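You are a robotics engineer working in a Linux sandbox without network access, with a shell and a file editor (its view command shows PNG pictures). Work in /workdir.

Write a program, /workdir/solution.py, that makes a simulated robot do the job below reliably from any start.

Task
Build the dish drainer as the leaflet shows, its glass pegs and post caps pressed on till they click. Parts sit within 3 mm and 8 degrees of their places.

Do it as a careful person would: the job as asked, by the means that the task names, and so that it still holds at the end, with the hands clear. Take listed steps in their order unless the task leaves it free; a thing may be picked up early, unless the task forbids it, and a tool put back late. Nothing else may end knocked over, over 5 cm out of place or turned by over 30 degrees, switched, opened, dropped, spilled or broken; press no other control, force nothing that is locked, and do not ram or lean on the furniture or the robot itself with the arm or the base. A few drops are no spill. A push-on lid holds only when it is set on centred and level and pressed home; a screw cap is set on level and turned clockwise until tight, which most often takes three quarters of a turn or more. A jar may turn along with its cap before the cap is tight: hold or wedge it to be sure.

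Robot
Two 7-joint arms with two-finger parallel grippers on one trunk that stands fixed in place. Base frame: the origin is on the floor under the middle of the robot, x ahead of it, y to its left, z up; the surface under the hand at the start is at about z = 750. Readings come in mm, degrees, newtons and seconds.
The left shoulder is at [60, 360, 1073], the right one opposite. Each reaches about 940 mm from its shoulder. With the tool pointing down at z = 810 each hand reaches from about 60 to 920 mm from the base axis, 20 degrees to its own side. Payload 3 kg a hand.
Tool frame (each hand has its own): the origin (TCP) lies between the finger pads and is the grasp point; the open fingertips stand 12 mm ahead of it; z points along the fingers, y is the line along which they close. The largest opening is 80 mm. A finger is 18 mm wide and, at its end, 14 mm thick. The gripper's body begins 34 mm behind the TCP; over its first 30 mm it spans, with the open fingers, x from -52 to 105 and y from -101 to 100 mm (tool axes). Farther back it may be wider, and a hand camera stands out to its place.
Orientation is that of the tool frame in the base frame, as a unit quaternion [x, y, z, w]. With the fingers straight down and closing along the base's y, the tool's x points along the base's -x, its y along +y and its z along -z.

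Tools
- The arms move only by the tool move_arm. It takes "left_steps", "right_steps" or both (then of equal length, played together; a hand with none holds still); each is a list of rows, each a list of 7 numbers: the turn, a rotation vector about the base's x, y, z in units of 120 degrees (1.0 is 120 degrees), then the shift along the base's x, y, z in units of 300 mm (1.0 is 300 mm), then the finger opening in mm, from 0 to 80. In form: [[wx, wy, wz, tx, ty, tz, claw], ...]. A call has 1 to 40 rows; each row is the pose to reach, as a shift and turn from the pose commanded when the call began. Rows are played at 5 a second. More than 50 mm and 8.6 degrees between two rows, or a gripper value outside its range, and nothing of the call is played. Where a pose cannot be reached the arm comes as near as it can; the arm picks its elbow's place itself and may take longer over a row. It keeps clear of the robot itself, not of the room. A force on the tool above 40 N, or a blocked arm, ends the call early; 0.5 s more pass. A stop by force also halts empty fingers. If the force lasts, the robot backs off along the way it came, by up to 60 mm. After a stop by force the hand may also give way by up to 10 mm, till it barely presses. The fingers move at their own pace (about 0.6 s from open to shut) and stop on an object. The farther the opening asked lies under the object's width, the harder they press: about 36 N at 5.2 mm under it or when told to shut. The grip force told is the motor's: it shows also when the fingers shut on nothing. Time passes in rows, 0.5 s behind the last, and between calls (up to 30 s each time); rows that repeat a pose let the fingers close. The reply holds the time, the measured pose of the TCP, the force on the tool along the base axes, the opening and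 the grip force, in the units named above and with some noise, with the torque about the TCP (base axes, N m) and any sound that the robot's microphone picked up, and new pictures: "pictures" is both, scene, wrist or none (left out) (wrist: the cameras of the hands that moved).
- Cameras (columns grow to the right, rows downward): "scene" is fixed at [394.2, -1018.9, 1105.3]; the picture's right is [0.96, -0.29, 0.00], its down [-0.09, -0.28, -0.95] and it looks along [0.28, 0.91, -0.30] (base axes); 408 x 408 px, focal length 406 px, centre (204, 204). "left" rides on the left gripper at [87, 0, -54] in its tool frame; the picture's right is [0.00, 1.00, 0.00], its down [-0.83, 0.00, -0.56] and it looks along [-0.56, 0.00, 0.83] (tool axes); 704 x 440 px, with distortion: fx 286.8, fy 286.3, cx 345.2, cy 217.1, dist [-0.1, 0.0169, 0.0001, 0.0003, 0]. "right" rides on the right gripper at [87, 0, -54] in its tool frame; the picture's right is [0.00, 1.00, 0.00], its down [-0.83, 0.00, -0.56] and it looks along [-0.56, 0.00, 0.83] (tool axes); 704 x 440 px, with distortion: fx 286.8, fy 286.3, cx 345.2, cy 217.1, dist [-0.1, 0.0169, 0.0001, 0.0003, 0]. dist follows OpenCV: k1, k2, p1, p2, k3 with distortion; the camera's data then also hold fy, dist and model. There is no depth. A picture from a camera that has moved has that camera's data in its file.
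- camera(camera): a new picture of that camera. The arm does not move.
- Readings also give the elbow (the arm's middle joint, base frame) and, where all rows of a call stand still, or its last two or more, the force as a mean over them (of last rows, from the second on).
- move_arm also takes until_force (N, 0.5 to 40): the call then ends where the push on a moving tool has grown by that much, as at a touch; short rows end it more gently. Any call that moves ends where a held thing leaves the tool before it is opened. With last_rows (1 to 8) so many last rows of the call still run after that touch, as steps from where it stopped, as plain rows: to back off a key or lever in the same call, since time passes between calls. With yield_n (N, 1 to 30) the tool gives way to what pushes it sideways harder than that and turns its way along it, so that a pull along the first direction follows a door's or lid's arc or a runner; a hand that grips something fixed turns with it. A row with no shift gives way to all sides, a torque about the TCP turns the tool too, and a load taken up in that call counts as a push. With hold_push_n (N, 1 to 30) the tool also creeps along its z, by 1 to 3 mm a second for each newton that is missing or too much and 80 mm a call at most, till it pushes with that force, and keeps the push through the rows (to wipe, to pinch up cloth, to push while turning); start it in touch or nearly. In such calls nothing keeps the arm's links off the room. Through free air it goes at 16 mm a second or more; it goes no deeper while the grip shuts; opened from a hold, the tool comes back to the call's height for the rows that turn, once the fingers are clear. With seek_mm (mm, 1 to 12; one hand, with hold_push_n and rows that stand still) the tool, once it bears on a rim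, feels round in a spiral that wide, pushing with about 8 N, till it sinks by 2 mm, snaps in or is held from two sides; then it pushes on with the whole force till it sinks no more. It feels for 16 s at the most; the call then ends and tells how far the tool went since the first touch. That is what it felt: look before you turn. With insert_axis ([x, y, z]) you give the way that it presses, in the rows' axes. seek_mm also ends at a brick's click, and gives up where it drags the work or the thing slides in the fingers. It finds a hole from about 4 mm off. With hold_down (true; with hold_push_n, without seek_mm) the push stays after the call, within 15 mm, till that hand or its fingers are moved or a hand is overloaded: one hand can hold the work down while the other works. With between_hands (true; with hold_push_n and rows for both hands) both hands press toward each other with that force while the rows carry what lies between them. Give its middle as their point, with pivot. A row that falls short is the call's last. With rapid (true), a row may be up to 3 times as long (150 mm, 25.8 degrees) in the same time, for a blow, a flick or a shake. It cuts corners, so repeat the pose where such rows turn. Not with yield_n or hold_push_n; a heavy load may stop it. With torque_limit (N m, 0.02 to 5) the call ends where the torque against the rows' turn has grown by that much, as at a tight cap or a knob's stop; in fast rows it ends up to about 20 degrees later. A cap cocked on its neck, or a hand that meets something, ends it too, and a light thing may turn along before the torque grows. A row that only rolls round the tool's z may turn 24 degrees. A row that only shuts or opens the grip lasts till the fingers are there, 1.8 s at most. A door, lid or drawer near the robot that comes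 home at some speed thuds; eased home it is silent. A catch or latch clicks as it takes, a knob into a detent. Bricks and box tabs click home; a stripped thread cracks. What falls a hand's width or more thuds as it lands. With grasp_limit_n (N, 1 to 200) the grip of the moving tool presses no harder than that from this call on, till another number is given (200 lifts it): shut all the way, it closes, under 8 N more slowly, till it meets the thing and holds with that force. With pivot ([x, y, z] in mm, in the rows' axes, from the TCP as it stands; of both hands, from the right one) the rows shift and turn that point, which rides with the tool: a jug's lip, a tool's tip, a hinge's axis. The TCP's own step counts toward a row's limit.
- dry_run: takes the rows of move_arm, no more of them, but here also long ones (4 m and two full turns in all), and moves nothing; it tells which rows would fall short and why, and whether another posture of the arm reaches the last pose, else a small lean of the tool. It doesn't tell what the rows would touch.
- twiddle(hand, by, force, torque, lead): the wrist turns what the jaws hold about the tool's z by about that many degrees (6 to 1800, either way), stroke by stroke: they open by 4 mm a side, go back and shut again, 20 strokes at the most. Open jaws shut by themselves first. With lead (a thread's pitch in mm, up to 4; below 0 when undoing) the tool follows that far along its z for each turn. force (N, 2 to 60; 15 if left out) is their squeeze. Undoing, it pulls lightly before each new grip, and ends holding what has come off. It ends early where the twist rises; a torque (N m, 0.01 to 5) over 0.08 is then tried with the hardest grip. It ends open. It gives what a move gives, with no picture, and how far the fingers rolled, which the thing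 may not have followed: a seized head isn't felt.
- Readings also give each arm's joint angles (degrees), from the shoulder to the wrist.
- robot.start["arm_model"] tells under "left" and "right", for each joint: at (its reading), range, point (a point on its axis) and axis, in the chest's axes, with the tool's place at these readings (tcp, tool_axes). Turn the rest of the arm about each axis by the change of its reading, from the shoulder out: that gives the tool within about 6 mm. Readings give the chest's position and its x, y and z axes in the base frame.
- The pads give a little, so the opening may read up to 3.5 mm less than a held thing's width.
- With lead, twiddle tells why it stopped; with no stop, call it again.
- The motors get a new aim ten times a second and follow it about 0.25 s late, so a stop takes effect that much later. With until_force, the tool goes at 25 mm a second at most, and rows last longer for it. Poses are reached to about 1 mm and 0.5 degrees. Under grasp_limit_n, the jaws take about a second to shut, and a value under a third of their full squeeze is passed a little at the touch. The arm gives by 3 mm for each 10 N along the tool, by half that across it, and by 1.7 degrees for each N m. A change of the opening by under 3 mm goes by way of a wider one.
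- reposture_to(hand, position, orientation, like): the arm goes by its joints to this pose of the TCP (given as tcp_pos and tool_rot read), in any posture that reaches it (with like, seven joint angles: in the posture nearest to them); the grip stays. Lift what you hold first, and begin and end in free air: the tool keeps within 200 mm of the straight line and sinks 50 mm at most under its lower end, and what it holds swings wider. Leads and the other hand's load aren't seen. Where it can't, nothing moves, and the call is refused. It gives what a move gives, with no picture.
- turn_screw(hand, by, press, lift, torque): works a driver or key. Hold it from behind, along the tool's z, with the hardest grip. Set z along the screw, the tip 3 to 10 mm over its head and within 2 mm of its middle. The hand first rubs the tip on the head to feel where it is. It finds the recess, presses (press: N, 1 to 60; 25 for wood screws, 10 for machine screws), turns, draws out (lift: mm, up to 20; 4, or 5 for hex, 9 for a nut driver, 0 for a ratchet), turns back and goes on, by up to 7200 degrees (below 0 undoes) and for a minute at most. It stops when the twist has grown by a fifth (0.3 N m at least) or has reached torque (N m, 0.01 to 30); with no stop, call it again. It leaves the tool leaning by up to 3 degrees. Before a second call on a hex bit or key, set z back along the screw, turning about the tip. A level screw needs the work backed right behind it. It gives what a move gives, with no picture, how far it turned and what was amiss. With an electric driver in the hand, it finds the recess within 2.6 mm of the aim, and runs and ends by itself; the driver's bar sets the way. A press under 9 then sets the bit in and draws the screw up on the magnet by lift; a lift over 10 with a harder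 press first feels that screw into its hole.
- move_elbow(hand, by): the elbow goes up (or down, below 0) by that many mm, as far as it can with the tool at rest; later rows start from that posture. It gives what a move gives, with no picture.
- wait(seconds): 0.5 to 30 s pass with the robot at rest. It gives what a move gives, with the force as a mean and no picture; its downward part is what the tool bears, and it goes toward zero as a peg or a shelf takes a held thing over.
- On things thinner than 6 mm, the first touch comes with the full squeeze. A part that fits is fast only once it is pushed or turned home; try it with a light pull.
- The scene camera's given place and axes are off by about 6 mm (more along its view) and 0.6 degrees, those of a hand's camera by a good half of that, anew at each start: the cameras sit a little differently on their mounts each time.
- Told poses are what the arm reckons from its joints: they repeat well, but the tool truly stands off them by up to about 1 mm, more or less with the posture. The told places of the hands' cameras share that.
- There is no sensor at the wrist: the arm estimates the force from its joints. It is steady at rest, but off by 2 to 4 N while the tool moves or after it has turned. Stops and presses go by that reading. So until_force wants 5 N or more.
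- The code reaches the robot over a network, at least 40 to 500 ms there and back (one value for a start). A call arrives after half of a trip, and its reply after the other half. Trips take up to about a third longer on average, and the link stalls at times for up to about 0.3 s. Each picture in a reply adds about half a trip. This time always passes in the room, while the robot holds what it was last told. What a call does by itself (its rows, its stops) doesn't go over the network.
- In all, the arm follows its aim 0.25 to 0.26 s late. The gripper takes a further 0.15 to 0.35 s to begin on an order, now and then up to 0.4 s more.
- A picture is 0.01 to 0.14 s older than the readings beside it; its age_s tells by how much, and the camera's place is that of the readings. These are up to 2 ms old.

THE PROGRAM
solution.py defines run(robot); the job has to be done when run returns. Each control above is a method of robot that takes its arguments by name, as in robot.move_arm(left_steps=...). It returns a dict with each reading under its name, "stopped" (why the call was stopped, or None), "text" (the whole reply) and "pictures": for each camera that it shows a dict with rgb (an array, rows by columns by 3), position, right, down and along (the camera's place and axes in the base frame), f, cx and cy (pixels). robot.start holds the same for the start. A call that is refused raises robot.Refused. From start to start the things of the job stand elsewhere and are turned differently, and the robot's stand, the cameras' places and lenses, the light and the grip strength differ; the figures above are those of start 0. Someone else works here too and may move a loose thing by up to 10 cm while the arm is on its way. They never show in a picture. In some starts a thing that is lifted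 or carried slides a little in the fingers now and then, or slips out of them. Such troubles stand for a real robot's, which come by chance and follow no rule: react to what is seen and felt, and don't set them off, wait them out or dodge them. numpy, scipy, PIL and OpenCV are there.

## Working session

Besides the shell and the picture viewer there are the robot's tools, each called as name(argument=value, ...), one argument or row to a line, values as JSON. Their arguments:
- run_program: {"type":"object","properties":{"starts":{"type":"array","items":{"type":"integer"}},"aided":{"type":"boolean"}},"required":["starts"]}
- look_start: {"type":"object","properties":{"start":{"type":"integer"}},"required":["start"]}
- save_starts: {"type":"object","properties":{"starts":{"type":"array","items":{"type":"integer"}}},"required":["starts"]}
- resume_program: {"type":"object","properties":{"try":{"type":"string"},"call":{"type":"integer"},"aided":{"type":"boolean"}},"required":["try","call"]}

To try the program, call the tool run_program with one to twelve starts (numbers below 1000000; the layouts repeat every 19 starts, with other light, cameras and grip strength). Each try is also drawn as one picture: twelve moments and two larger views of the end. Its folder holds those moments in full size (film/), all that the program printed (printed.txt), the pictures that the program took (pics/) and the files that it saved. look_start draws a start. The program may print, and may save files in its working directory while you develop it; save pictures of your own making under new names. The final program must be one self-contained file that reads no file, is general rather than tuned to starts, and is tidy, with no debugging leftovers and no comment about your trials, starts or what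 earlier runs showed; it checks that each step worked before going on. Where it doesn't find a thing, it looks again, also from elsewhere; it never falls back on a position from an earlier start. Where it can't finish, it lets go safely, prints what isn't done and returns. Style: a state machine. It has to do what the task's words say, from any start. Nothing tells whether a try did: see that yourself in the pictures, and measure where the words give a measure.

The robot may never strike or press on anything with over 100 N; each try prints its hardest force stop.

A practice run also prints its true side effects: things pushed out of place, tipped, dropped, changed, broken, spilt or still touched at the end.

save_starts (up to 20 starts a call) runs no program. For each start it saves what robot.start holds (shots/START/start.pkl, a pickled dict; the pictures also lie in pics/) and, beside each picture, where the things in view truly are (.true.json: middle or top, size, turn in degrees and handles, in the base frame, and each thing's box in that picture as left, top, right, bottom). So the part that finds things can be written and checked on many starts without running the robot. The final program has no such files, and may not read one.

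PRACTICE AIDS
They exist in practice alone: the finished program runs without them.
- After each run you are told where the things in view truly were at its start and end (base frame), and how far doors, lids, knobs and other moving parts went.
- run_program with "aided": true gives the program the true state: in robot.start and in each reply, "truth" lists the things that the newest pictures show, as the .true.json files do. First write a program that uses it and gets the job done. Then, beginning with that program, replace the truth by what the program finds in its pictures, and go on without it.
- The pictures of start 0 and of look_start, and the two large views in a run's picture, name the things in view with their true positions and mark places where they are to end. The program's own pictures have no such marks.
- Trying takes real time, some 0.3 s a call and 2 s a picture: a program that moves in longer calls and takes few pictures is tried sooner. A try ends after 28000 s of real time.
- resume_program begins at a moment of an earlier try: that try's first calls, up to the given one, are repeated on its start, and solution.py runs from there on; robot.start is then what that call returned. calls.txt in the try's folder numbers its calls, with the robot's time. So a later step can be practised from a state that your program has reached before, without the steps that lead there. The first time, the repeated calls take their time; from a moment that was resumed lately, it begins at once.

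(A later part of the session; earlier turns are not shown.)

```bash
cd /workdir && cp dev/hook_plain.py dev/hook.py && tail -5 dev/cache/d1.log; echo ----; cat runs/026_start232/log.txt | tail -70
```

```text
----
verify #17-17 t170 0s (0.64 [0.5 0.4 0.2 0.1 0.3 0.2]) base (0.86) [0.0 -0.1 0.2 -0.0]
choose  t170 0s  == plate hoop right 4.12 [541.8 217.2 794.6] -> [621.2 -41.4 760.5] tilt 0 seat lean 0 0
inspect #18-19 t187 1s (0.65 [-1.1 -0.3 0.6 0.0 0.0 0.3])
grasp #20-20 t199 0s (0.75)
SAID Setback: the plate hoop slipped out of the fingers
   ! left 205.00 None stopped in row 1 (right hand): the held thing left the tool; the commanded pose is now the measured one (299.70 380.10 1049.50) 14.30
look_round #21-24 t222 9s  (hoop (621 -41 804) 8 0.80) missing (0 0 0 0 0 0 0) base (0.79 0.76 0.73 0.75) [0.3 0.9 -0.3 0.1]
choose  t222 1s  == plate hoop right 5.12 [586.9 218.1 794.6] -> [620.8 -42.1 760.2] tilt 0 seat lean 0 0
inspect #25-26 t239 1s (0.74 [-0.5 -0.2 0.1 0.0 0.0 0.3])
grasp #27-27 t253 0s (0.77)
   ! right 257.70 None stopped in row 17 (right hand): the force on the tool passed its limit at 40 N (the readings are from after the stop); the command (625.40 -38.90 878.50) 5.40
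SAID Setback: stopped in row 17 (right hand): the force on the tool passed its limit at 40 N (the readings are from
   ! right 264.00 None stopped in row 6 (right hand): the force on the tool passed its limit at 40 N (the readings are from after the stop); the commande (621.60 -40.80 880.60) 5.40
SAID Setback: stopped in row 6 (right hand): the force on the tool passed its limit at 40 N (the readings are from 
   ! right 270.50 None stopped in row 6 (right hand): the force on the tool passed its limit at 42 N (the readings are from after the stop); the commande (626.40 -40.70 877.10) 5.40
SAID Setback: stopped in row 6 (right hand): the force on the tool passed its limit at 42 N (the readings are from 
align #28-29 t292 2s (0.57 0.80 [-4.4 -19.2 8.1] 0.46 0.81 [-0.7 -19.6 1.4]) base (0.74 0.71) [0.0 -0.1 0.2 0.0]
   ! right 294.70 None stopped in row 4 (right hand): the force on the tool passed its limit at 49 N (the readings are from after the stop); the commande (624.40 -42.10 845.30) 5.10
SAID Setback: stopped in row 4 (right hand): the force on the tool passed its limit at 49 N (the readings are from 
   ! right 301.60 None stopped in row 7 (right hand): the force on the tool passed its limit at 50 N (the readings are from after the stop); the commande (626.40 -42.60 867.00) 5.40
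SAID Setback: stopped in row 7 (right hand): the force on the tool passed its limit at 50 N (the readings are from 
   ! right 308.50 None stopped in row 7 (right hand): the force on the tool passed its limit at 44 N (the readings are from after the stop); the commande (626.00 -42.70 867.80) 5.40
SAID Setback: stopped in row 7 (right hand): the force on the tool passed its limit at 44 N (the readings are from 
   ! right 315.30 None stopped in row 7 (right hand): the force on the tool passed its limit at 50 N (the readings are from after the stop); the commande (625.90 -43.70 866.90) 5.40
SAID Setback: stopped in row 7 (right hand): the force on the tool passed its limit at 50 N (the readings are from 
   ! right 322.20 None stopped in row 7 (right hand): the force on the tool passed its limit at 45 N (the readings are from after the stop); the commande (626.10 -43.50 867.90) 5.40
SAID Setback: stopped in row 7 (right hand): the force on the tool passed its limit at 45 N (the readings are from 
   ! right 329.20 None stopped in row 7 (right hand): the force on the tool passed its limit at 45 N (the readings are from after the stop); the commande (626.00 -44.00 867.70) 5.40
SAID Setback: stopped in row 7 (right hand): the force on the tool passed its limit at 45 N (the readings are from 
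   ! right 335.90 None stopped in row 7 (right hand): the force on the tool passed its limit at 54 N (the readings are from after the stop); the commande (626.10 -43.20 867.30) 5.40
SAID Setback: stopped in row 7 (right hand): the force on the tool passed its limit at 54 N (the readings are from 
   ! right 342.70 None stopped in row 7 (right hand): the force on the tool passed its limit at 57 N (the readings are from after the stop); the commande (628.00 -43.00 867.20) 5.40
SAID Setback: stopped in row 7 (right hand): the force on the tool passed its limit at 57 N (the readings are from 
   ! right 349.50 None stopped in row 7 (right hand): the force on the tool passed its limit at 50 N (the readings are from after the stop); the commande (627.20 -43.10 866.90) 5.40
SAID Setback: stopped in row 7 (right hand): the force on the tool passed its limit at 50 N (the readings are from 
   ! right 356.40 None stopped in row 7 (right hand): the force on the tool passed its limit at 44 N (the readings are from after the stop); the commande (625.80 -42.90 867.50) 5.10
SAID Setback: stopped in row 7 (right hand): the force on the tool passed its limit at 44 N (the readings are from 
   ! right 363.10 None stopped in row 7 (right hand): the force on the tool passed its limit at 54 N (the readings are from after the stop); the commande (626.70 -43.30 866.60) 5.40
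SAID Setback: stopped in row 7 (right hand): the force on the tool passed its limit at 54 N (the readings are from 
   ! right 369.90 None stopped in row 7 (right hand): the force on the tool passed its limit at 56 N (the readings are from after the stop); the commande (627.30 -43.70 866.30) 5.40
SAID Setback: stopped in row 7 (right hand): the force on the tool passed its limit at 56 N (the readings are from 
   ! right 376.70 None stopped in row 7 (right hand): the force on the tool passed its limit at 44 N (the readings are from after the stop); the commande (626.10 -44.40 867.90) 5.40
SAID Setback: stopped in row 7 (right hand): the force on the tool passed its limit at 44 N (the readings are from 
   ! right 383.40 None stopped in row 7 (right hand): the force on the tool passed its limit at 44 N (the readings are from after the stop); the commande (625.50 -43.40 867.80) 5.10
SAID Setback: stopped in row 7 (right hand): the force on the tool passed its limit at 44 N (the readings are from 
   ! right 390.20 None stopped in row 7 (right hand): the force on the tool passed its limit at 54 N (the readings are from after the stop); the commande (626.60 -43.30 866.30) 5.40
SAID Setback: stopped in row 7 (right hand): the force on the tool passed its limit at 54 N (the readings are from 
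   ! right 397.10 None stopped in row 7 (right hand): the force on the tool passed its limit at 45 N (the readings are from after the stop); the commande (625.80 -44.10 868.50) 5.40
SAID Setback: stopped in row 7 (right hand): the force on the tool passed its limit at 45 N (the readings are from 
   ! right 403.90 None stopped in row 7 (right hand): the force on the tool passed its limit at 60 N (the readings are from after the stop); the commande (626.70 -42.80 867.10) 5.40
SAID Setback: stopped in row 7 (right hand): the force on the tool passed its limit at 60 N (the readings are from 
   ! right 410.70 None stopped in row 7 (right hand): the force on the tool passed its limit at 44 N (the readings are from after the stop); the commande (627.00 -42.60 871.10) 5.40
SAID Setback: stopped in row 7 (right hand): the force on the tool passed its limit at 44 N (the readings are from 
   ! right 417.60 None stopped in row 7 (right hand): the force on the tool passed its limit at 61 N (the readings are from after the stop); the commande (627.30 -43.30 867.00) 5.40
SAID Setback: stopped in row 7 (right hand): the force on the tool passed its limit at 61 N (the readings are from 
   ! right 424.40 None stopped in row 7 (right hand): the force on the tool passed its limit at 45 N (the readings are from after the stop); the commande (626.70 -43.90 867.80) 5.40
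SAID Setback: stopped in row 7 (right hand): the force on the tool passed its limit at 45 N (the readings are from 
   ! right 431.40 None stopped in row 7 (right hand): the force on the tool passed its limit at 45 N (the readings are from after the stop); the commande (625.60 -41.90 871.20) 5.40
SAID Setback: stopped in row 7 (right hand): the force on the tool passed its limit at 45 N (the readings are from 
   ! right 438.30 None stopped in row 7 (right hand): the force on the tool passed its limit at 58 N (the readings are from after the stop); the commande (626.70 -43.00 867.90) 5.40
SAID Setback: stopped in row 7 (right hand): the force on the tool passed its limit at 58 N (the readings are from 
   ! right 445.10 None stopped in row 7 (right hand): the force on the tool passed its limit at 45 N (the readings are from after the stop); the commande (625.70 -41.80 871.30) 5.40
SAID Setback: stopped in row 7 (right hand): the force on the tool passed its limit at 45 N (the readings are from 
   ! right 451.90 None stopped in row 7 (right hand): the force on the tool passed its limit at 59 N (the readings are from after the stop); the commande (626.50 -42.90 867.10) 5.40
SAID Setback: stopped in row 7 (right hand): the force on the tool passed its limit at 59 N (the readings are from 
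   ! right 458.70 None stopped in row 7 (right hand): the force on the tool passed its limit at 59 N (the readings are from after the stop); the commande (626.70 -43.00 868.00) 5.40
SAID Setback: stopped in row 7 (right hand): the force on the tool passed its limit at 59 N (the readings are from 
   ! right 465.40 None stopped in row 7 (right hand): the force on the tool passed its limit at 43 N (the readings are from after the stop); the commande (625.80 -43.20 868.40) 5.40
SAID Setback: stopped in row 7 (right hand): the force on the tool passed its limit at 43 N (the readings are from 
SAID Not done: fitting 3 x plate hoop, fitting 2 x glass peg, fitting 1 x cutlery cup, fitting 4 x corner post, fit
```

```bash
cd /workdir && wc -l src/*.py && cat src/h_job.py
```

```text
    98 src/a_geometry.py
   169 src/b_shapes.py
   246 src/c_models.py
   487 src/d_vision.py
   534 src/e_scene.py
   221 src/f_arm.py
   525 src/g_plan.py
   579 src/h_job.py
  2859 total
# ---------------------------------------------------------------- the job

# Places (x, y, yaw) of the cameras for a look over the table, and for a second one from elsewhere.
SCANS = [
    {"right": [(470, -380, 0), (660, -380, 0), (660, -120, 0), (470, -120, 0)],
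     "left": [(470, 120, 0), (660, 120, 0), (660, 330, 0), (470, 330, 0)]},
    {"right": [(380, -470, -25), (570, -500, -25), (700, -250, 10), (400, -100, 25)],
     "left": [(380, 100, -25), (600, 30, -15), (700, 240, 10), (400, 320, 25)]},
]
FIRM = (0.8, 0.2, 0.8, 0.3, 0.5, 0.2)       # how well a part's place in the fingers is known, in the tool's axes
SHIFTED = (1.2, 0.2, 2, 0.3, 1.5, 0.2)      # the same once it is known to have shifted by about so much
SLID = (5, 0.3, 5, 1, 8, 0.3)               # the same after it has slid any way
TIPPED = (0, 0, 0, 0, 3, 0)                 # the same if it may have turned between the pads
AIMS = [(0, 0), (0, 0), (0.8, 0.8), (-0.8, -0.8)]       # where to aim, miss after miss
HOVER = 24                                  # how high above its mate a part is measured
PATIENCE = 30                               # setbacks before giving up
MOST_TRANSFERS = 90
PRESS_ROUNDS = 3
SEARCHES = 3                                # how often in a row the table is searched for a part to go on with


class State(Enum):
    SURVEY = auto()
    CHOOSE = auto()
    LOOK_ROUND = auto()
    SEARCH = auto()
    INSPECT = auto()
    DRAG = auto()
    HAUL = auto()
    GRASP = auto()
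    CARRY = auto()
    ALIGN = auto()
    INSERT = auto()
    PRESS_PEG = auto()
    BACK_OUT = auto()
    SET_DOWN = auto()
    RELEASE = auto()
    VERIFY = auto()
    WRAP_UP = auto()
    PRESS_CAP = auto()
    RECOVER = auto()
    FINISH = auto()
    DONE = auto()


class Job:
    """The state machine: each state is a method that does its step, checks it and names the next state."""

    def __init__(self, robot):
        self.robot = robot
        self.arms = [Arm(robot, "left"), Arm(robot, "right")]
        self.scene = Scene()
        self.planner = Planner(self.scene, self.arms)
        self.plan = None
        self.step = None            # the kind of part whose turn it is
        self.sought = None          # the kind of part to look for, and the spot where it was last
        self.spot = None
        self.misses = self.setbacks = self.transfers = self.dead_ends = self.presses = 0

    def run(self):
        state = State.SURVEY
        while state is not State.DONE:
            try:
                state = getattr(self, state.name.lower())()
            except Dropped:
                back = (self.plan.part.at - self.held)[:3, 3]
                self.lose(Part(self.kind, shifted(self.held, min(norm(back), 40) * unit(back))))
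                state = self.setback(f"the {self.kind.name} slipped out of the fingers", State.RECOVER)
            except (Blocked, self.robot.Refused) as trouble:
                state = State.DONE if state is State.FINISH else self.setback(trouble, State.RECOVER)

    def setback(self, what, state):
        print(f"Setback: {what}")
        self.setbacks += 1
        return state if self.setbacks < PATIENCE else State.FINISH

    def lose(self, part):
        self.sought, self.spot, self.step = part.kind, part.centre if part.origin is None else part.origin, None

    # ------------------------------------------------------------ moving and looking

    @property
    def arm(self):
        return self.plan.arm

    @property
    def kind(self):
        return self.plan.part.kind

    @property
    def held(self):
        """The pose of the part in the fingers."""
        return self.arm.at @ inverse(self.plan.grip)

    @property
    def gap(self):
        """How high the held part is above its goal."""
        return (self.held - self.plan.goal)[2, 3]

    @property
    def clicks_owed(self):
        """How many fitted parts have not been heard to click yet."""
        return sum(kind.clicks for kind, _ in self.scene.fitted) - sum(arm.clicks for arm in self.arms)

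    def over_goal(self, height):
        """The tool's pose that holds the part so far above its goal."""
        return shifted(self.plan.goal @ self.plan.grip, height * UP)

    def other(self, arm):
        return self.arms[arm is self.arms[0]]

    def surroundings(self, arm):
        other = self.other(arm)
        return self.scene.relief(more=other.bodies + ([(self.kind.hull, self.held)] if other.held_width else []))

    def route(self, arm, goal):
        load = apply(inverse(self.plan.grip), self.kind.hull.skin(10)) if arm.held_width else np.zeros((0, 3))
        bends = way_round(arm, self.scene, goal) if arm.held_width and self.kind is CAP and not self.misses else ()
        return route(arm, self.surroundings(arm), goal, load, bends)

    def can_travel(self, arm, goal):
        try:
            return arm.reaches(self.route(arm, goal))
        except (Blocked, self.robot.Refused):
            return False

    def travel(self, arm, goal):
        arm.move(*self.route(arm, goal), step=30 if arm.held_width else 45)
        arm.raise_elbow()

    def park(self, arm):
        if not arm.resting:
            self.travel(arm, arm.ready)
            arm.retire()

    def prepare(self):
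        """Get the other arm out of the way, and the chosen one into a fresh posture."""
        self.park(self.other(self.arm))
        if self.arm.winding > WOUND_UP:
            self.travel(self.arm, self.arm.ready)
            self.arm.unwind()

    def look(self, arm):
        return arm.look(self.other(arm).bodies)

    def scan(self, places):
        """Pictures of the whole table, from high above all that stands on it."""
        views = []
        for arm in self.arms:
            arm.opening = 80.0
            for x, y, yaw in places[arm.side]:
                arm.move(camera_pose((x, y, 1070), yaw, 22))
                views.append(self.look(arm))
            arm.move(arm.ready)
            arm.raise_elbow()
            arm.retire()
        return views

    def look_from(self, arm, at):
        """A picture from a pose, or from as near to it as the arm gets."""
        with suppress(OutOfReach):
            self.travel(arm, at)
        return self.look(arm)

    def close_views(self, arm, tool):
        """Pictures of the spot that lies between the fingers at a pose of the tool, one after the other."""
        return (self.look_from(arm, at) for at in close_poses(arm, self.surroundings(arm), tool))

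    def views_round(self, arm, spot):
        """Pictures of a spot from above, from several sides."""
        return [self.look_from(arm, at) for at in round_poses(arm, self.surroundings(arm), spot)]

    def side_views(self):
        """A picture of the held part by the other hand, if that can get a look at it."""
        watcher, points = self.other(self.arm), apply(self.held, self.kind.hull.skin(8))
        watcher.opening = 80.0
        screens = self.scene.bodies() + self.arm.bodies
        for at in side_poses(watcher, self.arm, self.surroundings(watcher), points, screens)[:6]:
            if self.can_travel(watcher, at):
                way = self.route(watcher, at)
                self.travel(watcher, at)
                view = self.look(watcher)
                watcher.move(*way[::-1])
                self.park(watcher)
                return [view]
        return []

    def locate_drainer(self, views):
        return self.scene.track_base(best_views(views, self.scene.base[:3, 3])) or self.scene.find_base(views)

    def fit_held(self, views, spread):
        """The pose in which the pictures show the held part, sought round about, and how well they show it."""
        shape, grip, screens = self.kind.shape, self.plan.grip, self.scene.bodies()
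        at = search(shape, self.kind.colour, self.held, spread, views, screens, grip)
        return fit_closely(shape, at, spread, views, screens, grip)

    def is_between_pads(self, at):
        """Whether the fingers could hold the part at a pose."""
        points = apply(inverse(self.arm.at) @ at, self.kind.hull.skin(2))
        return (np.abs(points[:, ::2] - (0, 1.5)) < (3, 8)).all(1).any()

    def gauge(self, views):
        """The pose of the held part, how well the pictures show it, and whether it has moved in the fingers."""
        ways = [-way * UP for way in (-3, *range(3, 31, 3))] + [way * self.arm.at[:3, 0] for way in (-6, -3, 3, 6)]
        starts = [(self.held, FIRM)] + [(shifted(self.held, way), SHIFTED) for way in ways]
        firm, *moved = [fit_closely(self.kind.shape, at, spread, views, self.scene.bodies(), self.plan.grip)
                        for at, spread in starts]
        moved = [entry for entry in (*moved, self.fit_held(views, SLID)) if self.is_between_pads(entry[0])]
        slid = max([firm, *moved], key=lambda entry: entry[1])
        self.note = [*self.note, firm[1], slid[1], offset(self.arm.at, slid[0] @ self.plan.grip)[[0, 2, 4]]]
        return (*slid, True) if slid[1] > firm[1] + 0.08 / len(views) else (*firm, False)

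    def tipping(self, points):
        """How far points of the held part seem to have risen, as it turned between the pads."""
        return (apply(self.fit_held([self.look(self.arm)], TIPPED)[0], points) - apply(self.held, points))[:, 2]

    def bear_down(self, owed):
        """From a touch, press ever harder until fewer clicks than so many are owed."""
        lowest = shifted(self.arm.at, -16 * UP)
        for force in (14, 20, 26):
            if self.clicks_owed >= owed and self.arm.read("force")[2] < 30:
                self.arm.touch(lowest, max(force - self.arm.read("force")[2], 5), step=1.5)
                self.note = *self.note, force, (self.arm.at - lowest)[:3, 3] - 16 * UP, self.arm.read("force")[2], self.clicks_owed

    def confirm_seat(self):
        """Look whether the part sits in its place; only then does it count as fitted."""
        part, seat, views = self.plan.part, self.plan.seat, []
        for view in self.close_views(self.arm, self.over_goal(0)):
            views.append(view)
            self.scene.track_base(views)
            due = Part(part.kind, nearest_alike(part.kind, self.scene.base @ seat, part.at))
            seen = due.fitted(views, (1.5, 1.5, 1.5, 2, 2, 1), self.scene.bodies(part))
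            self.note = *self.note, seen.merit, offset(due.at, seen.at)
            if self.clicks_owed < 0 if part.kind is PEG else seen.merit > LIKELY and self.scene.seat_of(seen) is seat:
                self.scene.mark_fitted(part, seat)
                return True
        return False

    # ------------------------------------------------------------ the states

    def survey(self):
        for arm in self.arms:
            arm.move(shifted(arm.at, (0, arm.sign * 300 - arm.at[1, 3], 0)), arm.rest)
        views = []
        for places in SCANS:
            views += self.scan(places)
            for arm in self.arms:
                calibrate_on_fingers(arm.camera, [view for view in views if view.camera is arm.camera])
            if self.scene.find_base(views):
                self.scene.base = calibrate_on_base(self.scene.base, views)
                self.scene.loose = []
                self.scene.chart_room(views)
                for kind in (HOOP, POST, PEG, LONG_RAIL, SHORT_RAIL, CUP, CAP):
                    self.scene.find(kind, views)
                if self.scene.is_certain():
                    break
        if self.scene.base is None:
            print("The drainer's base was not found.")
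            return State.FINISH
        return State.CHOOSE

    def choose(self):
        due = self.scene.due
        self.transfers += 1
        self.sought, self.spot, self.misses = None, None, 0
        if due is None or self.transfers > MOST_TRANSFERS or self.dead_ends > SEARCHES:
            return State.WRAP_UP
        self.plan = self.planner.emptying(due) or due is not self.step and self.planner.clearing(due)
        if not self.plan:
            self.step = due
            self.plan = self.scene.stock(due) and self.planner.next_transfer(due, self.scene.open_seats(due))
        self.dead_ends = 0 if self.plan else self.dead_ends + 1
        if self.plan:
            return State.HAUL if self.plan.hauls else State.INSPECT
        self.sought, self.spot = due, next((part.centre for part in self.scene.stock(due)), None)
        self.scene.loose = [part for part in self.scene.loose if part.kind is not due]
        return self.setback(f"no {due.name} is at hand", State.SEARCH if self.dead_ends <= SEARCHES else State.CHOOSE)

    def look_round(self):
        """Look for a lost part round about the spot where it was last."""
        self.arm.opening = 80.0
        views = self.views_round(self.arm, self.spot)
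        if len(views) > 1:
            self.scene.track_base(views)
            self.scene.find(self.sought, views, self.spot, SURE + 0.05, reach=260)
        return State.SEARCH if self.scene.missing(self.sought) else State.CHOOSE

    def search(self):
        """Look for a part all over the table."""
        for arm in self.arms:
            self.park(arm)
        views = []
        for places, least in zip(SCANS, (SURE, LIKELY)):
            views += self.scan(places)
            self.locate_drainer(views)
            self.scene.find(self.sought, views, self.spot, least)
            if not self.scene.missing(self.sought):
                return State.CHOOSE
        print(f"A {self.sought.name} was not found.")
        return State.CHOOSE

    def inspect(self):
        """Look at the chosen part from close by, and plan its grasp anew from there."""
        part = self.plan.part
        self.prepare()
        views = list(self.close_views(self.arm, self.plan.grasp))
        if self.scene.off_base(part.centre) < 0:
            self.scene.track_base(views)
        seen = self.scene.reviewed(part, views)
        self.note = seen.merit, offset(part.at, seen.at)
        if seen.merit < SURE + 0.08 * max(len(part.failed) - 1, 0):
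            self.scene.loose.remove(part)
            self.scene.ruled_out.append(part)
            self.lose(part)
            return self.setback(f"a {part.kind.name} is not where it was seen", State.LOOK_ROUND)
        before, part.at = part.at, nearest_alike(part.kind, seen.at, part.at)
        if self.plan.seat is not None and part.kind is not PEG and (seat := self.scene.seat_of(part)) is not None:
            self.scene.mark_fitted(part, seat)
            return State.CHOOSE
        if neighbour := self.scene.displaced(views, part):
            self.scene.loose.remove(neighbour)
            self.lose(neighbour)
            return self.setback(f"a {neighbour.kind.name} has been moved", State.LOOK_ROUND)
        relief, change = self.scene.relief(part), offset(before @ self.plan.grip, part.at @ self.plan.grip)
        choices = grasps(self.arm, relief, part).values() if self.plan.width else []
        if plan := best_transfer(choices, relief, alike(part.kind, self.plan.goal)):
            self.plan = replace(plan, seat=self.plan.seat, topples=self.plan.topples)
        elif norm(change[:3]) < 3 and norm(change[3:]) < 5:
            self.plan.grasp = nudged(self.plan.grasp, change)
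        else:
            return self.setback(f"a {part.kind.name} lies otherwise than it seemed", State.CHOOSE)
        return State.GRASP if self.plan.width else State.DRAG

    def drag(self):
        """Press the shut fingertips on the part and pull it to where there is room."""
        arm, plan = self.arm, self.plan
        arm.shut()
        self.travel(arm, shifted(plan.grasp, 20 * UP))
        if arm.touch(shifted(plan.grasp, -8 * UP), 6, step=2):
            low = shifted(arm.at, -2.5 * UP)
            arm.play(arm.path([arm.at, low, shifted(low, (self.over_goal(0) - plan.grasp)[:3, 3])], 4), until_force=20)
        arm.move(shifted(arm.at, 30 * UP), step=8)
        self.scene.loose.remove(plan.part)
        self.lose(Part(self.kind, plan.goal))
        return State.LOOK_ROUND

    def haul(self):
        """Slide the whole drainer over the table, by a part that is fitted in it."""
        arm, plan, scene = self.arm, self.plan, self.scene
        handle, way = inverse(scene.base) @ plan.grasp, (plan.goal - plan.part.at)[:3, 3]
        self.prepare()
        scene.track_base(list(self.close_views(arm, plan.grasp)))
        grasp = scene.base @ handle
        arm.open(plan.opening)
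        self.travel(arm, shifted(grasp, 40 * UP))
        if not arm.touch(grasp, 8):
            arm.shut()
            arm.touch(shifted(grasp, way), 25)
        arm.open(plan.opening)
        gone = (arm.at - grasp)[:3, 3] * (1, 1, 0)
        scene.base, scene.hauled = shifted(scene.base, gone), scene.hauled + gone
        arm.move(shifted(arm.at, 40 * UP), step=8)
        if self.locate_drainer(self.views_round(arm, scene.base[:3, 3])) and norm(gone - way) < 15:
            return State.CHOOSE
        return self.setback("the drainer did not slide as meant", State.CHOOSE)

    def grasp(self):
        arm, plan = self.arm, self.plan
        arm.open(plan.opening)
        top = apply(plan.part.at, self.kind.hull.skin(20))[:, 2].max()
        above = shifted(plan.grasp, max(top + 20 - plan.grasp[2, 3], 20) * UP)
        self.travel(arm, above)
        merit = plan.part.fitted([self.look(arm)], (1, 1, 1, 1, 1, 1), self.scene.bodies(plan.part)).merit
        self.note = [merit]
        if merit < 0.35 and not plan.part.failed:
            return self.miss_grasp("it has moved", above)
        arm.settle(above, within=1.0)
        if arm.touch(shifted(plan.grasp, 3.5 * UP), 8):
            return self.miss_grasp("the fingers met something on the way down", above)
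        arm.touch(plan.grasp, 6, step=1)
        if self.kind is HOOP and 3 < plan.part.tilt < 20:
            self.stand_up()
        arm.shut()
        if not -4 < arm.width - plan.width < 2.5:
            return self.miss_grasp(f"the fingers shut to {arm.width} mm", above)
        plan.grip = nudged(plan.grip, offset(plan.grasp, arm.at) * (1, 0, 1, 0, 1, 0))
        arm.held_width, plan.part.origin = arm.width, None
        self.scene.loose.remove(plan.part)
        arm.move(shifted(arm.at, 25 * UP), step=6)
        return State.CARRY

    def stand_up(self):
        """Bring a leaning part upright over its foot, so that shutting the fingers does not drag what it stands in."""
        arm, part = self.arm, self.plan.part
        over_foot = shifted(arm.at, (part.at - self.plan.grasp @ inverse(self.plan.grip))[:3, 3] * (1, 1, 0))
        if self.scene.relief(part).depth(apply(over_foot, finger_points(self.plan.width)), [1.25])[0] < 0:
            arm.touch(over_foot, 8, step=2)

    def miss_grasp(self, what, above):
        self.plan.part.failed += (self.plan.grasp,)
        self.arm.open(self.plan.opening)
        self.arm.move(above, step=10)
        return self.setback(f"{self.kind.name}: {what}", State.INSPECT)

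    def carry(self):
        if not self.other(self.arm).resting:
            self.travel(self.arm, self.arm.ready)
            self.park(self.other(self.arm))
        self.travel(self.arm, self.over_goal(self.kind.depth + HOVER))
        return State.SET_DOWN if self.plan.seat is None else State.ALIGN

    def put_back(self, why):
        """Return the held part to where it was taken, to grasp it anew."""
        self.plan.part.failed += (self.plan.grasp,)
        self.plan = replace(self.plan, seat=None, goal=self.plan.part.at)
        return self.setback(why, State.CARRY)

    def align(self):
        """Measure the part against its seat; from the side as well, where one camera cannot tell."""
        if self.misses >= len(AIMS):
            return self.put_back(f"the {self.kind.name} does not go in")
        views, load = [self.look(self.arm)], [(self.kind.shape, self.held)]
        if not self.scene.track_base(views, load):
            self.locate_drainer(self.views_round(self.arm, self.scene.base[:3, 3]))
            self.plan.goal = nearest_alike(self.kind, self.scene.base @ self.plan.seat, self.plan.goal)
            self.misses += 1
            return self.setback("the drainer is not where it was", State.CARRY)
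        held, quality, moved = self.gauge(views)
        if self.kind in RAILS or self.misses or moved or quality < CLEAR or self.plan.part.tilt > 12:
            views += self.side_views()
            self.scene.track_base(views, load)
            held = self.gauge(views)[0]
        self.plan.grip = inverse(held) @ self.arm.at
        seat = self.scene.seat_pose(self.kind, self.plan.seat, views, load)
        self.plan.goal = shifted(nearest_alike(self.kind, seat, held), (*AIMS[self.misses], 0))
        return State.INSERT

    def insert(self):
        arm, depth = self.arm, self.kind.depth
        entered, lowest = (2.5, 1) if self.kind is CAP else (depth - 4, -6)
        ends = np.outer((-0.45, 0.45), (self.kind.size[0], 0, 0))
        touched = False
        arm.move(self.over_goal(depth + 10), self.over_goal(depth + 4), step=10)
        arm.settle(self.over_goal(depth + 3), apply(inverse(self.plan.grip), ends))
        if self.kind in RAILS:
            before = self.tipping(ends)
            touched = arm.touch(self.over_goal(depth - 10), 8)
            if not touched and max(self.tipping(ends) - before) > 4:
                return self.setback(f"one end of the {self.kind.name} missed its post", State.BACK_OUT)
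        touched = touched or arm.touch(self.over_goal(lowest), 8)
        if entered < self.gap < depth + 2:
            self.note = *self.note, "wiggle", self.gap
            arm.wiggle(twist=0 if self.kind.is_round else 100 / self.kind.size[0])
            touched = arm.touch(self.over_goal(lowest), 6)
        self.note = *self.note, touched, offset(self.plan.goal, self.held), self.clicks_owed
        if self.gap > entered:
            return self.setback(f"the {self.kind.name} stopped {self.gap:.0f} mm above its seat", State.BACK_OUT)
        return State.PRESS_PEG if self.kind is PEG else State.RELEASE

    def press_peg(self):
        """Press the peg home while the fingers hold it."""
        self.bear_down(0)
        return State.RELEASE

    def back_out(self):
        self.misses += 1
        self.arm.move(shifted(self.arm.at, (self.kind.depth + HOVER - self.gap) * UP), step=6)
        return State.ALIGN

    def set_down(self):
        views = [self.look(self.arm)]
        held, _, moved = self.gauge(views)
        if moved:
            held = self.gauge(views + self.side_views())[0]
        self.plan.grip = inverse(held) @ self.arm.at
        self.arm.move(self.over_goal(self.kind.depth + 10), step=10)
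        self.arm.settle(self.over_goal(self.kind.depth + 5), within=1.0)
        self.arm.touch(self.over_goal(-5), 6, step=3)
        self.note = *self.note, self.gap
        return State.RELEASE

    def release(self):
        arm = self.arm
        self.plan.part.at = self.held
        self.scene.loose.append(self.plan.part)
        arm.open(self.plan.width + 8)
        top = apply(self.held, self.kind.hull.skin(20))[:, 2].max()
        back = nudged(arm.at, (0, 0, -15 * (lean(arm.at) > 35), 0, 0, 0))
        arm.move(back, back, shifted(back, max(top + 25 - back[2, 3], 25) * UP), step=10)
        return State.VERIFY

    def verify(self):
        part = self.plan.part
        if self.plan.topples:
            self.scene.loose.remove(part)
            self.lose(part)
            return State.LOOK_ROUND
        if self.plan.seat is None:
            part.at, part.moves = Part(part.kind, self.plan.goal).levelled(self.scene.relief(part)).at, part.moves + 1
        elif not self.confirm_seat():
            return self.setback(f"the {part.kind.name} does not sit in its place", State.CHOOSE)
        return State.CHOOSE

    def wrap_up(self):
        """Slide the drainer back if it was moved, then go round the caps until all have clicked.
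        They are pressed last, because up to then the frame can be opened for a part that falls into it."""
        scene = self.scene
        self.plan = self.planner.hauling([-scene.hauled]) if norm(scene.hauled) > NEARER + 2 else None
        if self.plan:
            return State.HAUL
        seats = [seat for seat in dict(STEPS)[CAP] if any(seat is taken for _, taken in scene.fitted)]
        if self.clicks_owed <= 0 or self.presses >= PRESS_ROUNDS * len(seats):
            return State.FINISH
        seat = seats[self.presses % len(seats)]
        self.presses += 1
        cap = scene.mark_loose(CAP, seat)
        self.plan = self.planner.direct(scene.relief(cap), cap, [seat])[0]
        return State.PRESS_CAP if self.plan else self.setback("a post cap is out of reach", State.CHOOSE)

    def press_cap(self):
        """Press the cap home with the tips of the shut fingers."""
        arm, tool = self.arm, self.over_goal(0)
        self.prepare()
        if not self.confirm_seat():
            return self.setback("a post cap is no longer in its place", State.CHOOSE)
        owed, top = self.clicks_owed, apply(self.scene.base @ self.plan.seat, CAP.size[2] * UP)
        tips = apply(tool, finger_shape(0).skin(4))
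        contact = shifted(tool, top - tips[tips[:, 2] < tips[:, 2].min() + 1].mean(0))
        arm.shut()
        self.travel(arm, shifted(contact, 20 * UP))
        arm.move(shifted(contact, 7 * UP), step=7)
        arm.settle(shifted(contact, 6 * UP), within=1.0)
        if arm.touch(shifted(contact, -10 * UP), 6, step=2):
            self.note = *self.note, (arm.at - contact)[:3, 3], self.clicks_owed
            self.bear_down(owed)
        arm.move(shifted(arm.at, 10 * UP), shifted(contact, 40 * UP), step=8)
        return State.WRAP_UP

    def recover(self):
        """Get clear after a stop or a slip, and take up the work from what is there now."""
        for arm in self.arms:
            arm.play([arm.at])
            if not arm.resting:
                height = TABLE + (300 if arm.winding > WOUND_TIGHT else 230)
                arm.play(arm.path([arm.at, shifted(arm.at, max(height - arm.at[2, 3], 0) * UP)], 15))
            if arm.winding > WOUND_TIGHT:
                with suppress(self.robot.Refused):
                    arm.unwind()
        if self.scene.ground is None:
            return State.SURVEY
        if not self.plan:
            return State.CHOOSE
        if self.arm.held_width:
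            self.misses += 1
            return State.CARRY
        self.plan.part.failed += (self.plan.grasp,)
        return State.LOOK_ROUND if self.sought else State.CHOOSE

    def finish(self):
        """Tell how the job stands, put down what is still held, and take the hands away."""
        undone = [f"fitting {len(seats)} x {kind.name}" for kind in KINDS if (seats := self.scene.open_seats(kind))]
        if self.clicks_owed > 0:
            undone.append(f"pressing {self.clicks_owed} x till it clicks")
        print(f"Not done: {', '.join(undone)}." if undone else "The dish drainer is built.")
        if self.plan and self.arm.held_width:
            with suppress(Blocked, self.robot.Refused):
                self.travel(self.arm, shifted(self.plan.grasp, 40 * UP))
            above = self.arm.at
            self.arm.touch(shifted(above, (self.plan.grasp - above)[2, 3] * UP), 6)
            self.arm.open(self.plan.opening)
            self.arm.move(above, step=10)
        for arm in self.arms:
            with suppress(Blocked, self.robot.Refused):
                self.park(arm)
        return State.DONE


def run(robot):
    Job(robot).run()
```

```bash
cd /workdir && cat src/f_arm.py; ls runs/026_start232 runs/026_start232/film; ls runs/026_start232/pics | tail -8; cat dev/cache/d1.log | tail; pgrep -af python
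```

```text
# ---------------------------------------------------------------- the arms

DOWN = np.diag([-1.0, 1.0, -1.0])
WOUND_UP, WOUND_TIGHT = 75, 155


class Blocked(Exception):
    """A move ended short of its goal."""


class OutOfReach(Blocked):
    """It did so because of the arm's own limits."""


class Dropped(Exception):
    """The fingers have lost what they held."""


def tool_pose(position, yaw=0.0, pitch=0.0):
    """At yaw 0 the camera looks ahead; pitch turns it further down."""
    return pose(position, turn((0, 0, yaw)) @ turn((0, pitch, 0)) @ DOWN)


def camera_pose(position, yaw, pitch):
    """The tool's pose that puts its camera at a position."""
    return tool_pose(position, yaw, pitch) @ pose(-Camera.NOMINAL[:3, 3])


def excess(value, easy, limit):
    """A cost that grows from nothing at easy, and is endless beyond the limit."""
    share = np.maximum((value - easy) / (limit - easy), 0)
    return np.where(share > 1, np.inf, 2 * share ** 2)


class Arm:
    """One arm with its gripper and camera."""

    def __init__(self, robot, side):
        self.robot, self.side, self.sign = robot, side, 1 if side == "left" else -1
        self.shoulder = np.add(robot.start["chest position"], robot.start["arm_model"][side]["point"][0])
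        self.rest = tool_pose((300, self.sign * 380, 1050))
        self.ready = tool_pose((510, self.sign * 360, 1010))    # unfolded far enough to turn the tool
        self.camera = Camera()
        self.reply = robot.start
        self.first_angles = self.read("joint angles")
        self.bias = np.eye(4)
        self.opening = 80.0
        self.held_width = 0.0
        self.clicks = 0         # catches that were heard to take, less those that came undone

    def read(self, name):
        return self.reply[f"{self.side}_{name}"]

    @property
    def reading(self):
        return pose(self.read("tcp_pos"), Rotation.from_quat(self.read("tool_rot")).as_matrix())

    @property
    def at(self):
        return self.reading @ self.bias

    @property
    def width(self):
        return self.read("gripper_width")

    @property
    def resting(self):
        return bool(distance(self.at, self.rest) < 20)

    @property
    def winding(self):
        """How far the shoulder is wound up, as it gets by many turns the same way round."""
        return np.abs(self.read("joint angles"))[[0, 2]].max()

    @property
    def bodies(self):
        """The hand and the wrist as (shape, pose)."""
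        wrist = Shape()
        for x, y, z in self.posture(self.at[None])[1][0]:
            wrist.cylinder(x, y, z, z + 40, 40)
        return [(HAND, self.at), (finger_shape(self.width), self.at), (wrist, np.eye(4))]

    def span(self, x, y):
        return np.hypot(x - self.shoulder[0], y - self.shoulder[1])

    def posture(self, poses):
        """For each pose of the tool, how awkward it is with the elbow up, and points round the wrist and elbow."""
        z = poses[:, :3, 2]
        head = poses[:, :3, 3] - 207 * z - self.shoulder
        outward = unit(head * [1, 1, 0])
        link = radial = unit(outward - z * dot(outward, z)[:, None])
        for _ in range(8):
            wrist = head - 88 * link
            span, outward = norm(wrist), unit(wrist * [1, 1, 0])
            slope = np.arccos(np.clip((span ** 2 + 392.8 ** 2 - 326.6 ** 2) / (785.6 * span), -1, 1))
            slope = (slope - np.arcsin(wrist[:, 2] / span))[:, None]
            forearm = np.cos(slope + 0.21) * outward - np.sin(slope + 0.21) * UP
            across = forearm - z * dot(forearm, z)[:, None]
            link = unit(link + unit(across) * np.sign(dot(across, radial))[:, None])
        side, hinge = np.cross(UP, outward), np.cross(link, z)
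        bend = np.degrees(np.arctan2(dot(forearm, link), dot(forearm, z)))
        roll = np.degrees(np.arccos(np.clip(dot(side, hinge), -1, 1)))
        twist = -self.sign * np.degrees(np.arctan2(dot(poses[:, :3, 0], hinge), -dot(poses[:, :3, 0], link)))
        cost = (excess(span, 620, 708) + excess(span, 340, 225) + 3 * excess(bend, 25, -22) + excess(roll, 20, 85)
                + excess(np.abs((twist + 225) % 360 - 180), 100, 146)
                + excess(norm((head + self.shoulder)[:, :2] - self.rest[:2, 3] * (1, -1)), 340, 250))
        elbow = wrist - 392.8 * (np.cos(slope) * outward - np.sin(slope) * UP) - 170 * side * dot(z, side)[:, None]
        points = [wrist + self.sign * out * hinge - drop * UP for out in (-135, -60, 0, 65) for drop in (0, 58)]
        points += [head, elbow + 115 * side, (elbow + wrist) / 2 + 75 * side]
        return cost, np.stack(points, 1) + self.shoulder

    def path(self, poses, step=45.0):
        """Poses no more than a row apart that lead through the given ones, round the way that the wrist allows."""
        keys = []
        for at in poses:
            lean = swing(-UP, at[:3, 2])
            bearing = np.degrees(np.arctan2(*(at[:3, 3] - self.shoulder)[1::-1])) - 45 * self.sign
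            yaw = bearing + (heading(lean.T @ at[:3, :3] @ DOWN) - bearing + 180) % 360 - 180
            keys.append(np.r_[at[:3, 3], turn_of(lean), yaw])
        between = []
        for a, b in zip(keys, keys[1:]):
            count = max(norm((b - a)[:3]) / step, (norm((b - a)[3:6]) + abs(b[6] - a[6])) / 8)
            between.extend(np.linspace(a, b, int(count) + 2)[1:])
        return [pose(key[:3], turn(key[3:6]) @ turn((0, 0, key[6])) @ DOWN) for key in between]

    def _steps(self, path):
        start = self.at
        rows = [[*turn_of(at[:3, :3] @ start[:3, :3].T) / 120, *(at - start)[:3, 3] / 300, self.opening] for at in path]
        return {f"{self.side}_steps": np.array(rows).tolist()}

    def _take(self, reply):
        self.reply = reply
        heard = str(reply.get("heard"))
        self.clicks += heard.count("snap") + heard.count("click") - heard.count("pop")
        if self.held_width and self.width < 2:
            self.held_width = 0.0
            raise Dropped

    def play(self, path, **options):
        """Send a path; false if it was stopped."""
        for first in range(0, len(path), 22):
            self._take(self.robot.move_arm(**self._steps(path[first:first + 22]), **options))
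            if self.reply["stopped"]:
                return False
        return True

    def reaches(self, poses):
        rows = [at for leg in zip([self.at, *poses], poses) for at in self.path(leg)[::-3][::-1]]
        return "fall short" not in self.robot.dry_run(**self._steps(rows))["text"]

    def move(self, *poses, step=45.0):
        for way in (poses, poses[-1:]):
            if not self.play(self.path([self.at, *way], step)):
                raise Blocked(self.reply["stopped"])
            miss = offset(self.at, poses[-1])
            if norm(miss[:3]) < 6 and norm(miss[3:]) < 3:
                return
            if norm(self.read("force")) > 10:
                raise Blocked(f"the {self.side} hand met something")
            if norm(miss[:3]) > 20:
                break
        raise OutOfReach(f"the {self.side} arm fell short")

    def touch(self, goal, force, step=4.0):
        """Move slowly until the goal or a touch; true at a touch."""
        return not self.play(self.path([self.at, goal], step), until_force=force)

    def wiggle(self, twist):
        """Bear down lightly and circle, so that a part that stands on a chamfer slides in."""
        low = shifted(self.at, -2.5 * UP)
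        phases = np.linspace(0, 4 * np.pi, 19)
        radii = 2.2 * np.sqrt(np.abs(np.sin(phases / 4)))
        self.play([low] + [flat(*low[:3, 3] + radius * np.array([np.cos(phase), np.sin(phase), 0]),
                                twist * np.sin(1.5 * phase)) @ pose(rotation=low[:3, :3])
                           for radius, phase in zip(radii, phases)])

    def settle(self, goal, points=((0, 0, 0),), within=0.5):
        """Correct the pose until points that ride with the tool stand over their places."""
        for _ in range(5):
            if norm((apply(self.at, points) - apply(goal, points)) * [1, 1, 0.5]).max() < within:
                return
            self.play([nudged(self.at, 0.65 * offset(self.at, goal))] * 2)

    def raise_elbow(self):
        """The elbow stays where earlier moves left it; put it back on top."""
        side = unit(np.cross(UP, apply(self.at, (0, 0, -207)) - self.shoulder))
        if abs(dot(side, self.read("elbow") - self.shoulder)) > 35 and abs(dot(side, self.at[:3, 2])) < 0.2:
            self._take(self.robot.move_elbow(hand=self.side, by=200))

    def unwind(self):
        """Go by the joints to a posture like the first one."""
        self._take(self.robot.reposture_to(hand=self.side, position=self.ready[:3, 3].tolist(),
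                                           orientation=Rotation.from_matrix(DOWN).as_quat().tolist(),
                                           like=self.first_angles))

    def retire(self):
        """From the ready pose to the one of rest."""
        if self.winding > WOUND_UP:
            self.unwind()
        self.move(self.rest)

    def open(self, opening):
        self.opening, self.held_width = float(min(opening, 80)), 0.0
        for _ in range(3):
            self.play([self.at] * 2)
            if abs(self.width - self.opening) < 1.5:
                return

    def shut(self):
        self.opening = 0.0
        self.play([self.at] * 3)

    def look(self, screens=()):
        self.play([self.at] * 2, pictures="wrist")
        picture = self.reply["pictures"][self.side]
        axes = Rotation.from_matrix(np.transpose([picture[name] for name in ("right", "down", "along")])).as_matrix()
        told = pose(picture["position"], axes) @ inverse(Camera.NOMINAL)
        self.bias = inverse(self.reading) @ pose((told + self.reading)[:3, 3] / 2, told[:3, :3])
        return View(self.camera, picture, self.at, self.width, screens)


runs/026_start232:
calls.txt
film
film.png
log.txt
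pics
printed.txt
shots.pkl
solution.py
trace.txt

runs/026_start232/film:
00_0s.png
01_25s.png
02_72s.png
03_97s.png
04_115s.png
05_153s.png
06_182s.png
07_236s.png
08_278s.png
09_347s.png
10_408s.png
11_482s.png
131_right.json
131_right.png
134_right.json
134_right.png
156_right.json
156_right.png
160_left.json
160_left.png
```

```bash
cd /workdir && head -40 runs/026_start232/log.txt | cut -c1-220; grep -n "" runs/026_start232/trace.txt | awk -F: '$1>0' | wc -l; grep -n "25[0-9]\.[0-9]\|26[0-9]\.[0-9]" runs/026_start232/trace.txt | cut -c1-260 | head -5
```

```text
INJECT ((plate hoop 1) (plate hoop 2))
survey #0-7 t40 25s  (rail (538 -255 772) 0 0.89) (rail (541 -203 772) 0 0.85) (rail (497 -474 755) 0 0.75) (rail (473 -364 772) 0 0.69) ( cup (434 451 793) 0 0.71) ( cap (610 -296 766) 0 0.85) ( cap (562 -297 767) 0 0.8
choose  t40 1s  == plate hoop right 1.86 [497.2 215.6 794.5] -> [652.7 -47.9 760.3] tilt 0 seat lean 15 15
inspect #8-9 t78 1s (0.73 [-0.5 0.2 0.3 0.0 0.0 0.1])
grasp #10-10 t93 0s (0.69)
align #11-11 t98 0s (0.82 0.85 [5.4 -1.2 -0.6]) base (0.77) [-0.5 0.5 0.4 0.1]
insert  t108 0s (True [0.4 -0.2 -0.0 -0.0 -0.1 0.2] 0)
verify #12-12 t115 0s (0.61 [0.1 -0.2 -0.3 0.0 -0.5 0.4]) base (0.65) [0.1 0.3 0.1 -0.0]
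choose  t115 0s  == plate hoop left 2.04 [451.9 214.8 794.5] -> [523.5 -23.4 760.7] tilt 0 seat lean 15 15
inspect #13-14 t130 1s (0.72 [0.1 -0.4 0.3 0.0 0.0 -0.3])
grasp #15-15 t144 0s (0.61)
align #16-16 t153 0s (0.84 0.85 [-0.5 1.7 0.1]) base (0.86) [-0.4 -1.2 -0.5 -0.1]
insert  t163 0s (True [0.2 0.0 0.3 -0.4 -0.0 -0.0] 0)
verify #17-17 t170 0s (0.64 [0.5 0.4 0.2 0.1 0.3 0.2]) base (0.86) [0.0 -0.1 0.2 -0.0]
choose  t170 0s  == plate hoop right 4.12 [541.8 217.2 794.6] -> [621.2 -41.4 760.5] tilt 0 seat lean 0 0
inspect #18-19 t187 1s (0.65 [-1.1 -0.3 0.6 0.0 0.0 0.3])
grasp #20-20 t199 0s (0.75)
SAID Setback: the plate hoop slipped out of the fingers
   ! left 205.00 None stopped in row 1 (right hand): the held thing left the tool; the commanded pose is now the measured one (299.70 380.10 1049.50) 14.30
look_round #21-24 t222 9s  (hoop (621 -41 804) 8 0.80) missing (0 0 0 0 0 0 0) base (0.79 0.76 0.73 0.75) [0.3 0.9 -0.3 0.1]
choose  t222 1s  == plate hoop right 5.12 [586.9 218.1 794.6] -> [620.8 -42.1 760.2] tilt 0 seat lean 0 0
inspect #25-26 t239 1s (0.74 [-0.5 -0.2 0.1 0.0 0.0 0.3])
grasp #27-27 t253 0s (0.77)
   ! right 257.70 None stopped in row 17 (right hand): the force on the tool passed its limit at 40 N (the readings are from after the stop); the command (625.40 -38.90 878.50) 5.40
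SAID Setback: stopped in row 17 (right hand): the force on the tool passed its limit at 40 N (the readings are from
   ! right 264.00 None stopped in row 6 (right hand): the force on the tool passed its limit at 40 N (the readings are from after the stop); the commande (621.60 -40.80 880.60) 5.40
SAID Setback: stopped in row 6 (right hand): the force on the tool passed its limit at 40 N (the readings are from 
   ! right 270.50 None stopped in row 6 (right hand): the force on the tool passed its limit at 42 N (the readings are from after the stop); the commande (626.40 -40.70 877.10) 5.40
SAID Setback: stopped in row 6 (right hand): the force on the tool passed its limit at 42 N (the readings are from 
align #28-29 t292 2s (0.57 0.80 [-4.4 -19.2 8.1] 0.46 0.81 [-0.7 -19.6 1.4]) base (0.74 0.71) [0.0 -0.1 0.2 0.0]
   ! right 294.70 None stopped in row 4 (right hand): the force on the tool passed its limit at 49 N (the readings are from after the stop); the commande (624.40 -42.10 845.30) 5.10
SAID Setback: stopped in row 4 (right hand): the force on the tool passed its limit at 49 N (the readings are from 
   ! right 301.60 None stopped in row 7 (right hand): the force on the tool passed its limit at 50 N (the readings are from after the stop); the commande (626.40 -42.60 867.00) 5.40
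SAID Setback: stopped in row 7 (right hand): the force on the tool passed its limit at 50 N (the readings are from 
   ! right 308.50 None stopped in row 7 (right hand): the force on the tool passed its limit at 44 N (the readings are from after the stop); the commande (626.00 -42.70 867.80) 5.40
SAID Setback: stopped in row 7 (right hand): the force on the tool passed its limit at 44 N (the readings are from 
   ! right 315.30 None stopped in row 7 (right hand): the force on the tool passed its limit at 50 N (the readings are from after the stop); the commande (625.90 -43.70 866.90) 5.40
SAID Setback: stopped in row 7 (right hand): the force on the tool passed its limit at 50 N (the readings are from 
   ! right 322.20 None stopped in row 7 (right hand): the force on the tool passed its limit at 45 N (the readings are from after the stop); the commande (626.10 -43.50 867.90) 5.40
SAID Setback: stopped in row 7 (right hand): the force on the tool passed its limit at 45 N (the readings are from 
235
107:251.30 grasp r 3 [587.0 217.5 816.2] err [0.1 0.1 0.3] [0.1 -0.1 0.3] F [0.2 -1.0 -0.5] w 5.10 q (40 65 14 55 -14 62 -39)  
108:253.20 grasp r 5 [587.1 217.6 841.5] err [0.0 0.2 0.0] [-0.2 -0.0 0.0] F [-1.4 0.1 -2.7] w 5.10 q (40 62 14 56 -13 64 -39)  
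109:257.70 carry r 17 [620.8 -42.2 856.4] err [4.8 2.7 22.2] [0.3 -1.0 0.1] F [-0.4 0.5 -0.3] w 5.40 q (21 31 10 105 -8 43 -44)  ((stopped in row 17 (right hand) the force on the tool passed its limit at 40 N (the readings are from after the stop); the))
110:258.70 recover l 1 [299.5 380.3 1049.3] err [0.2 -0.4 0.0] [-0.0 0.0 -0.1] F [-3.5 -3.6 -0.2] w 14.30 q (-9 -61 4 169 4 72 -8)  
111:259.70 recover r 1 [625.6 -39.5 878.6] err [-0.2 0.2 0.6] [-0.0 -0.2 -0.0] F [-0.4 -1.4 -1.5] w 5.40 q (21 31 10 105 -8 43 -44)  
```

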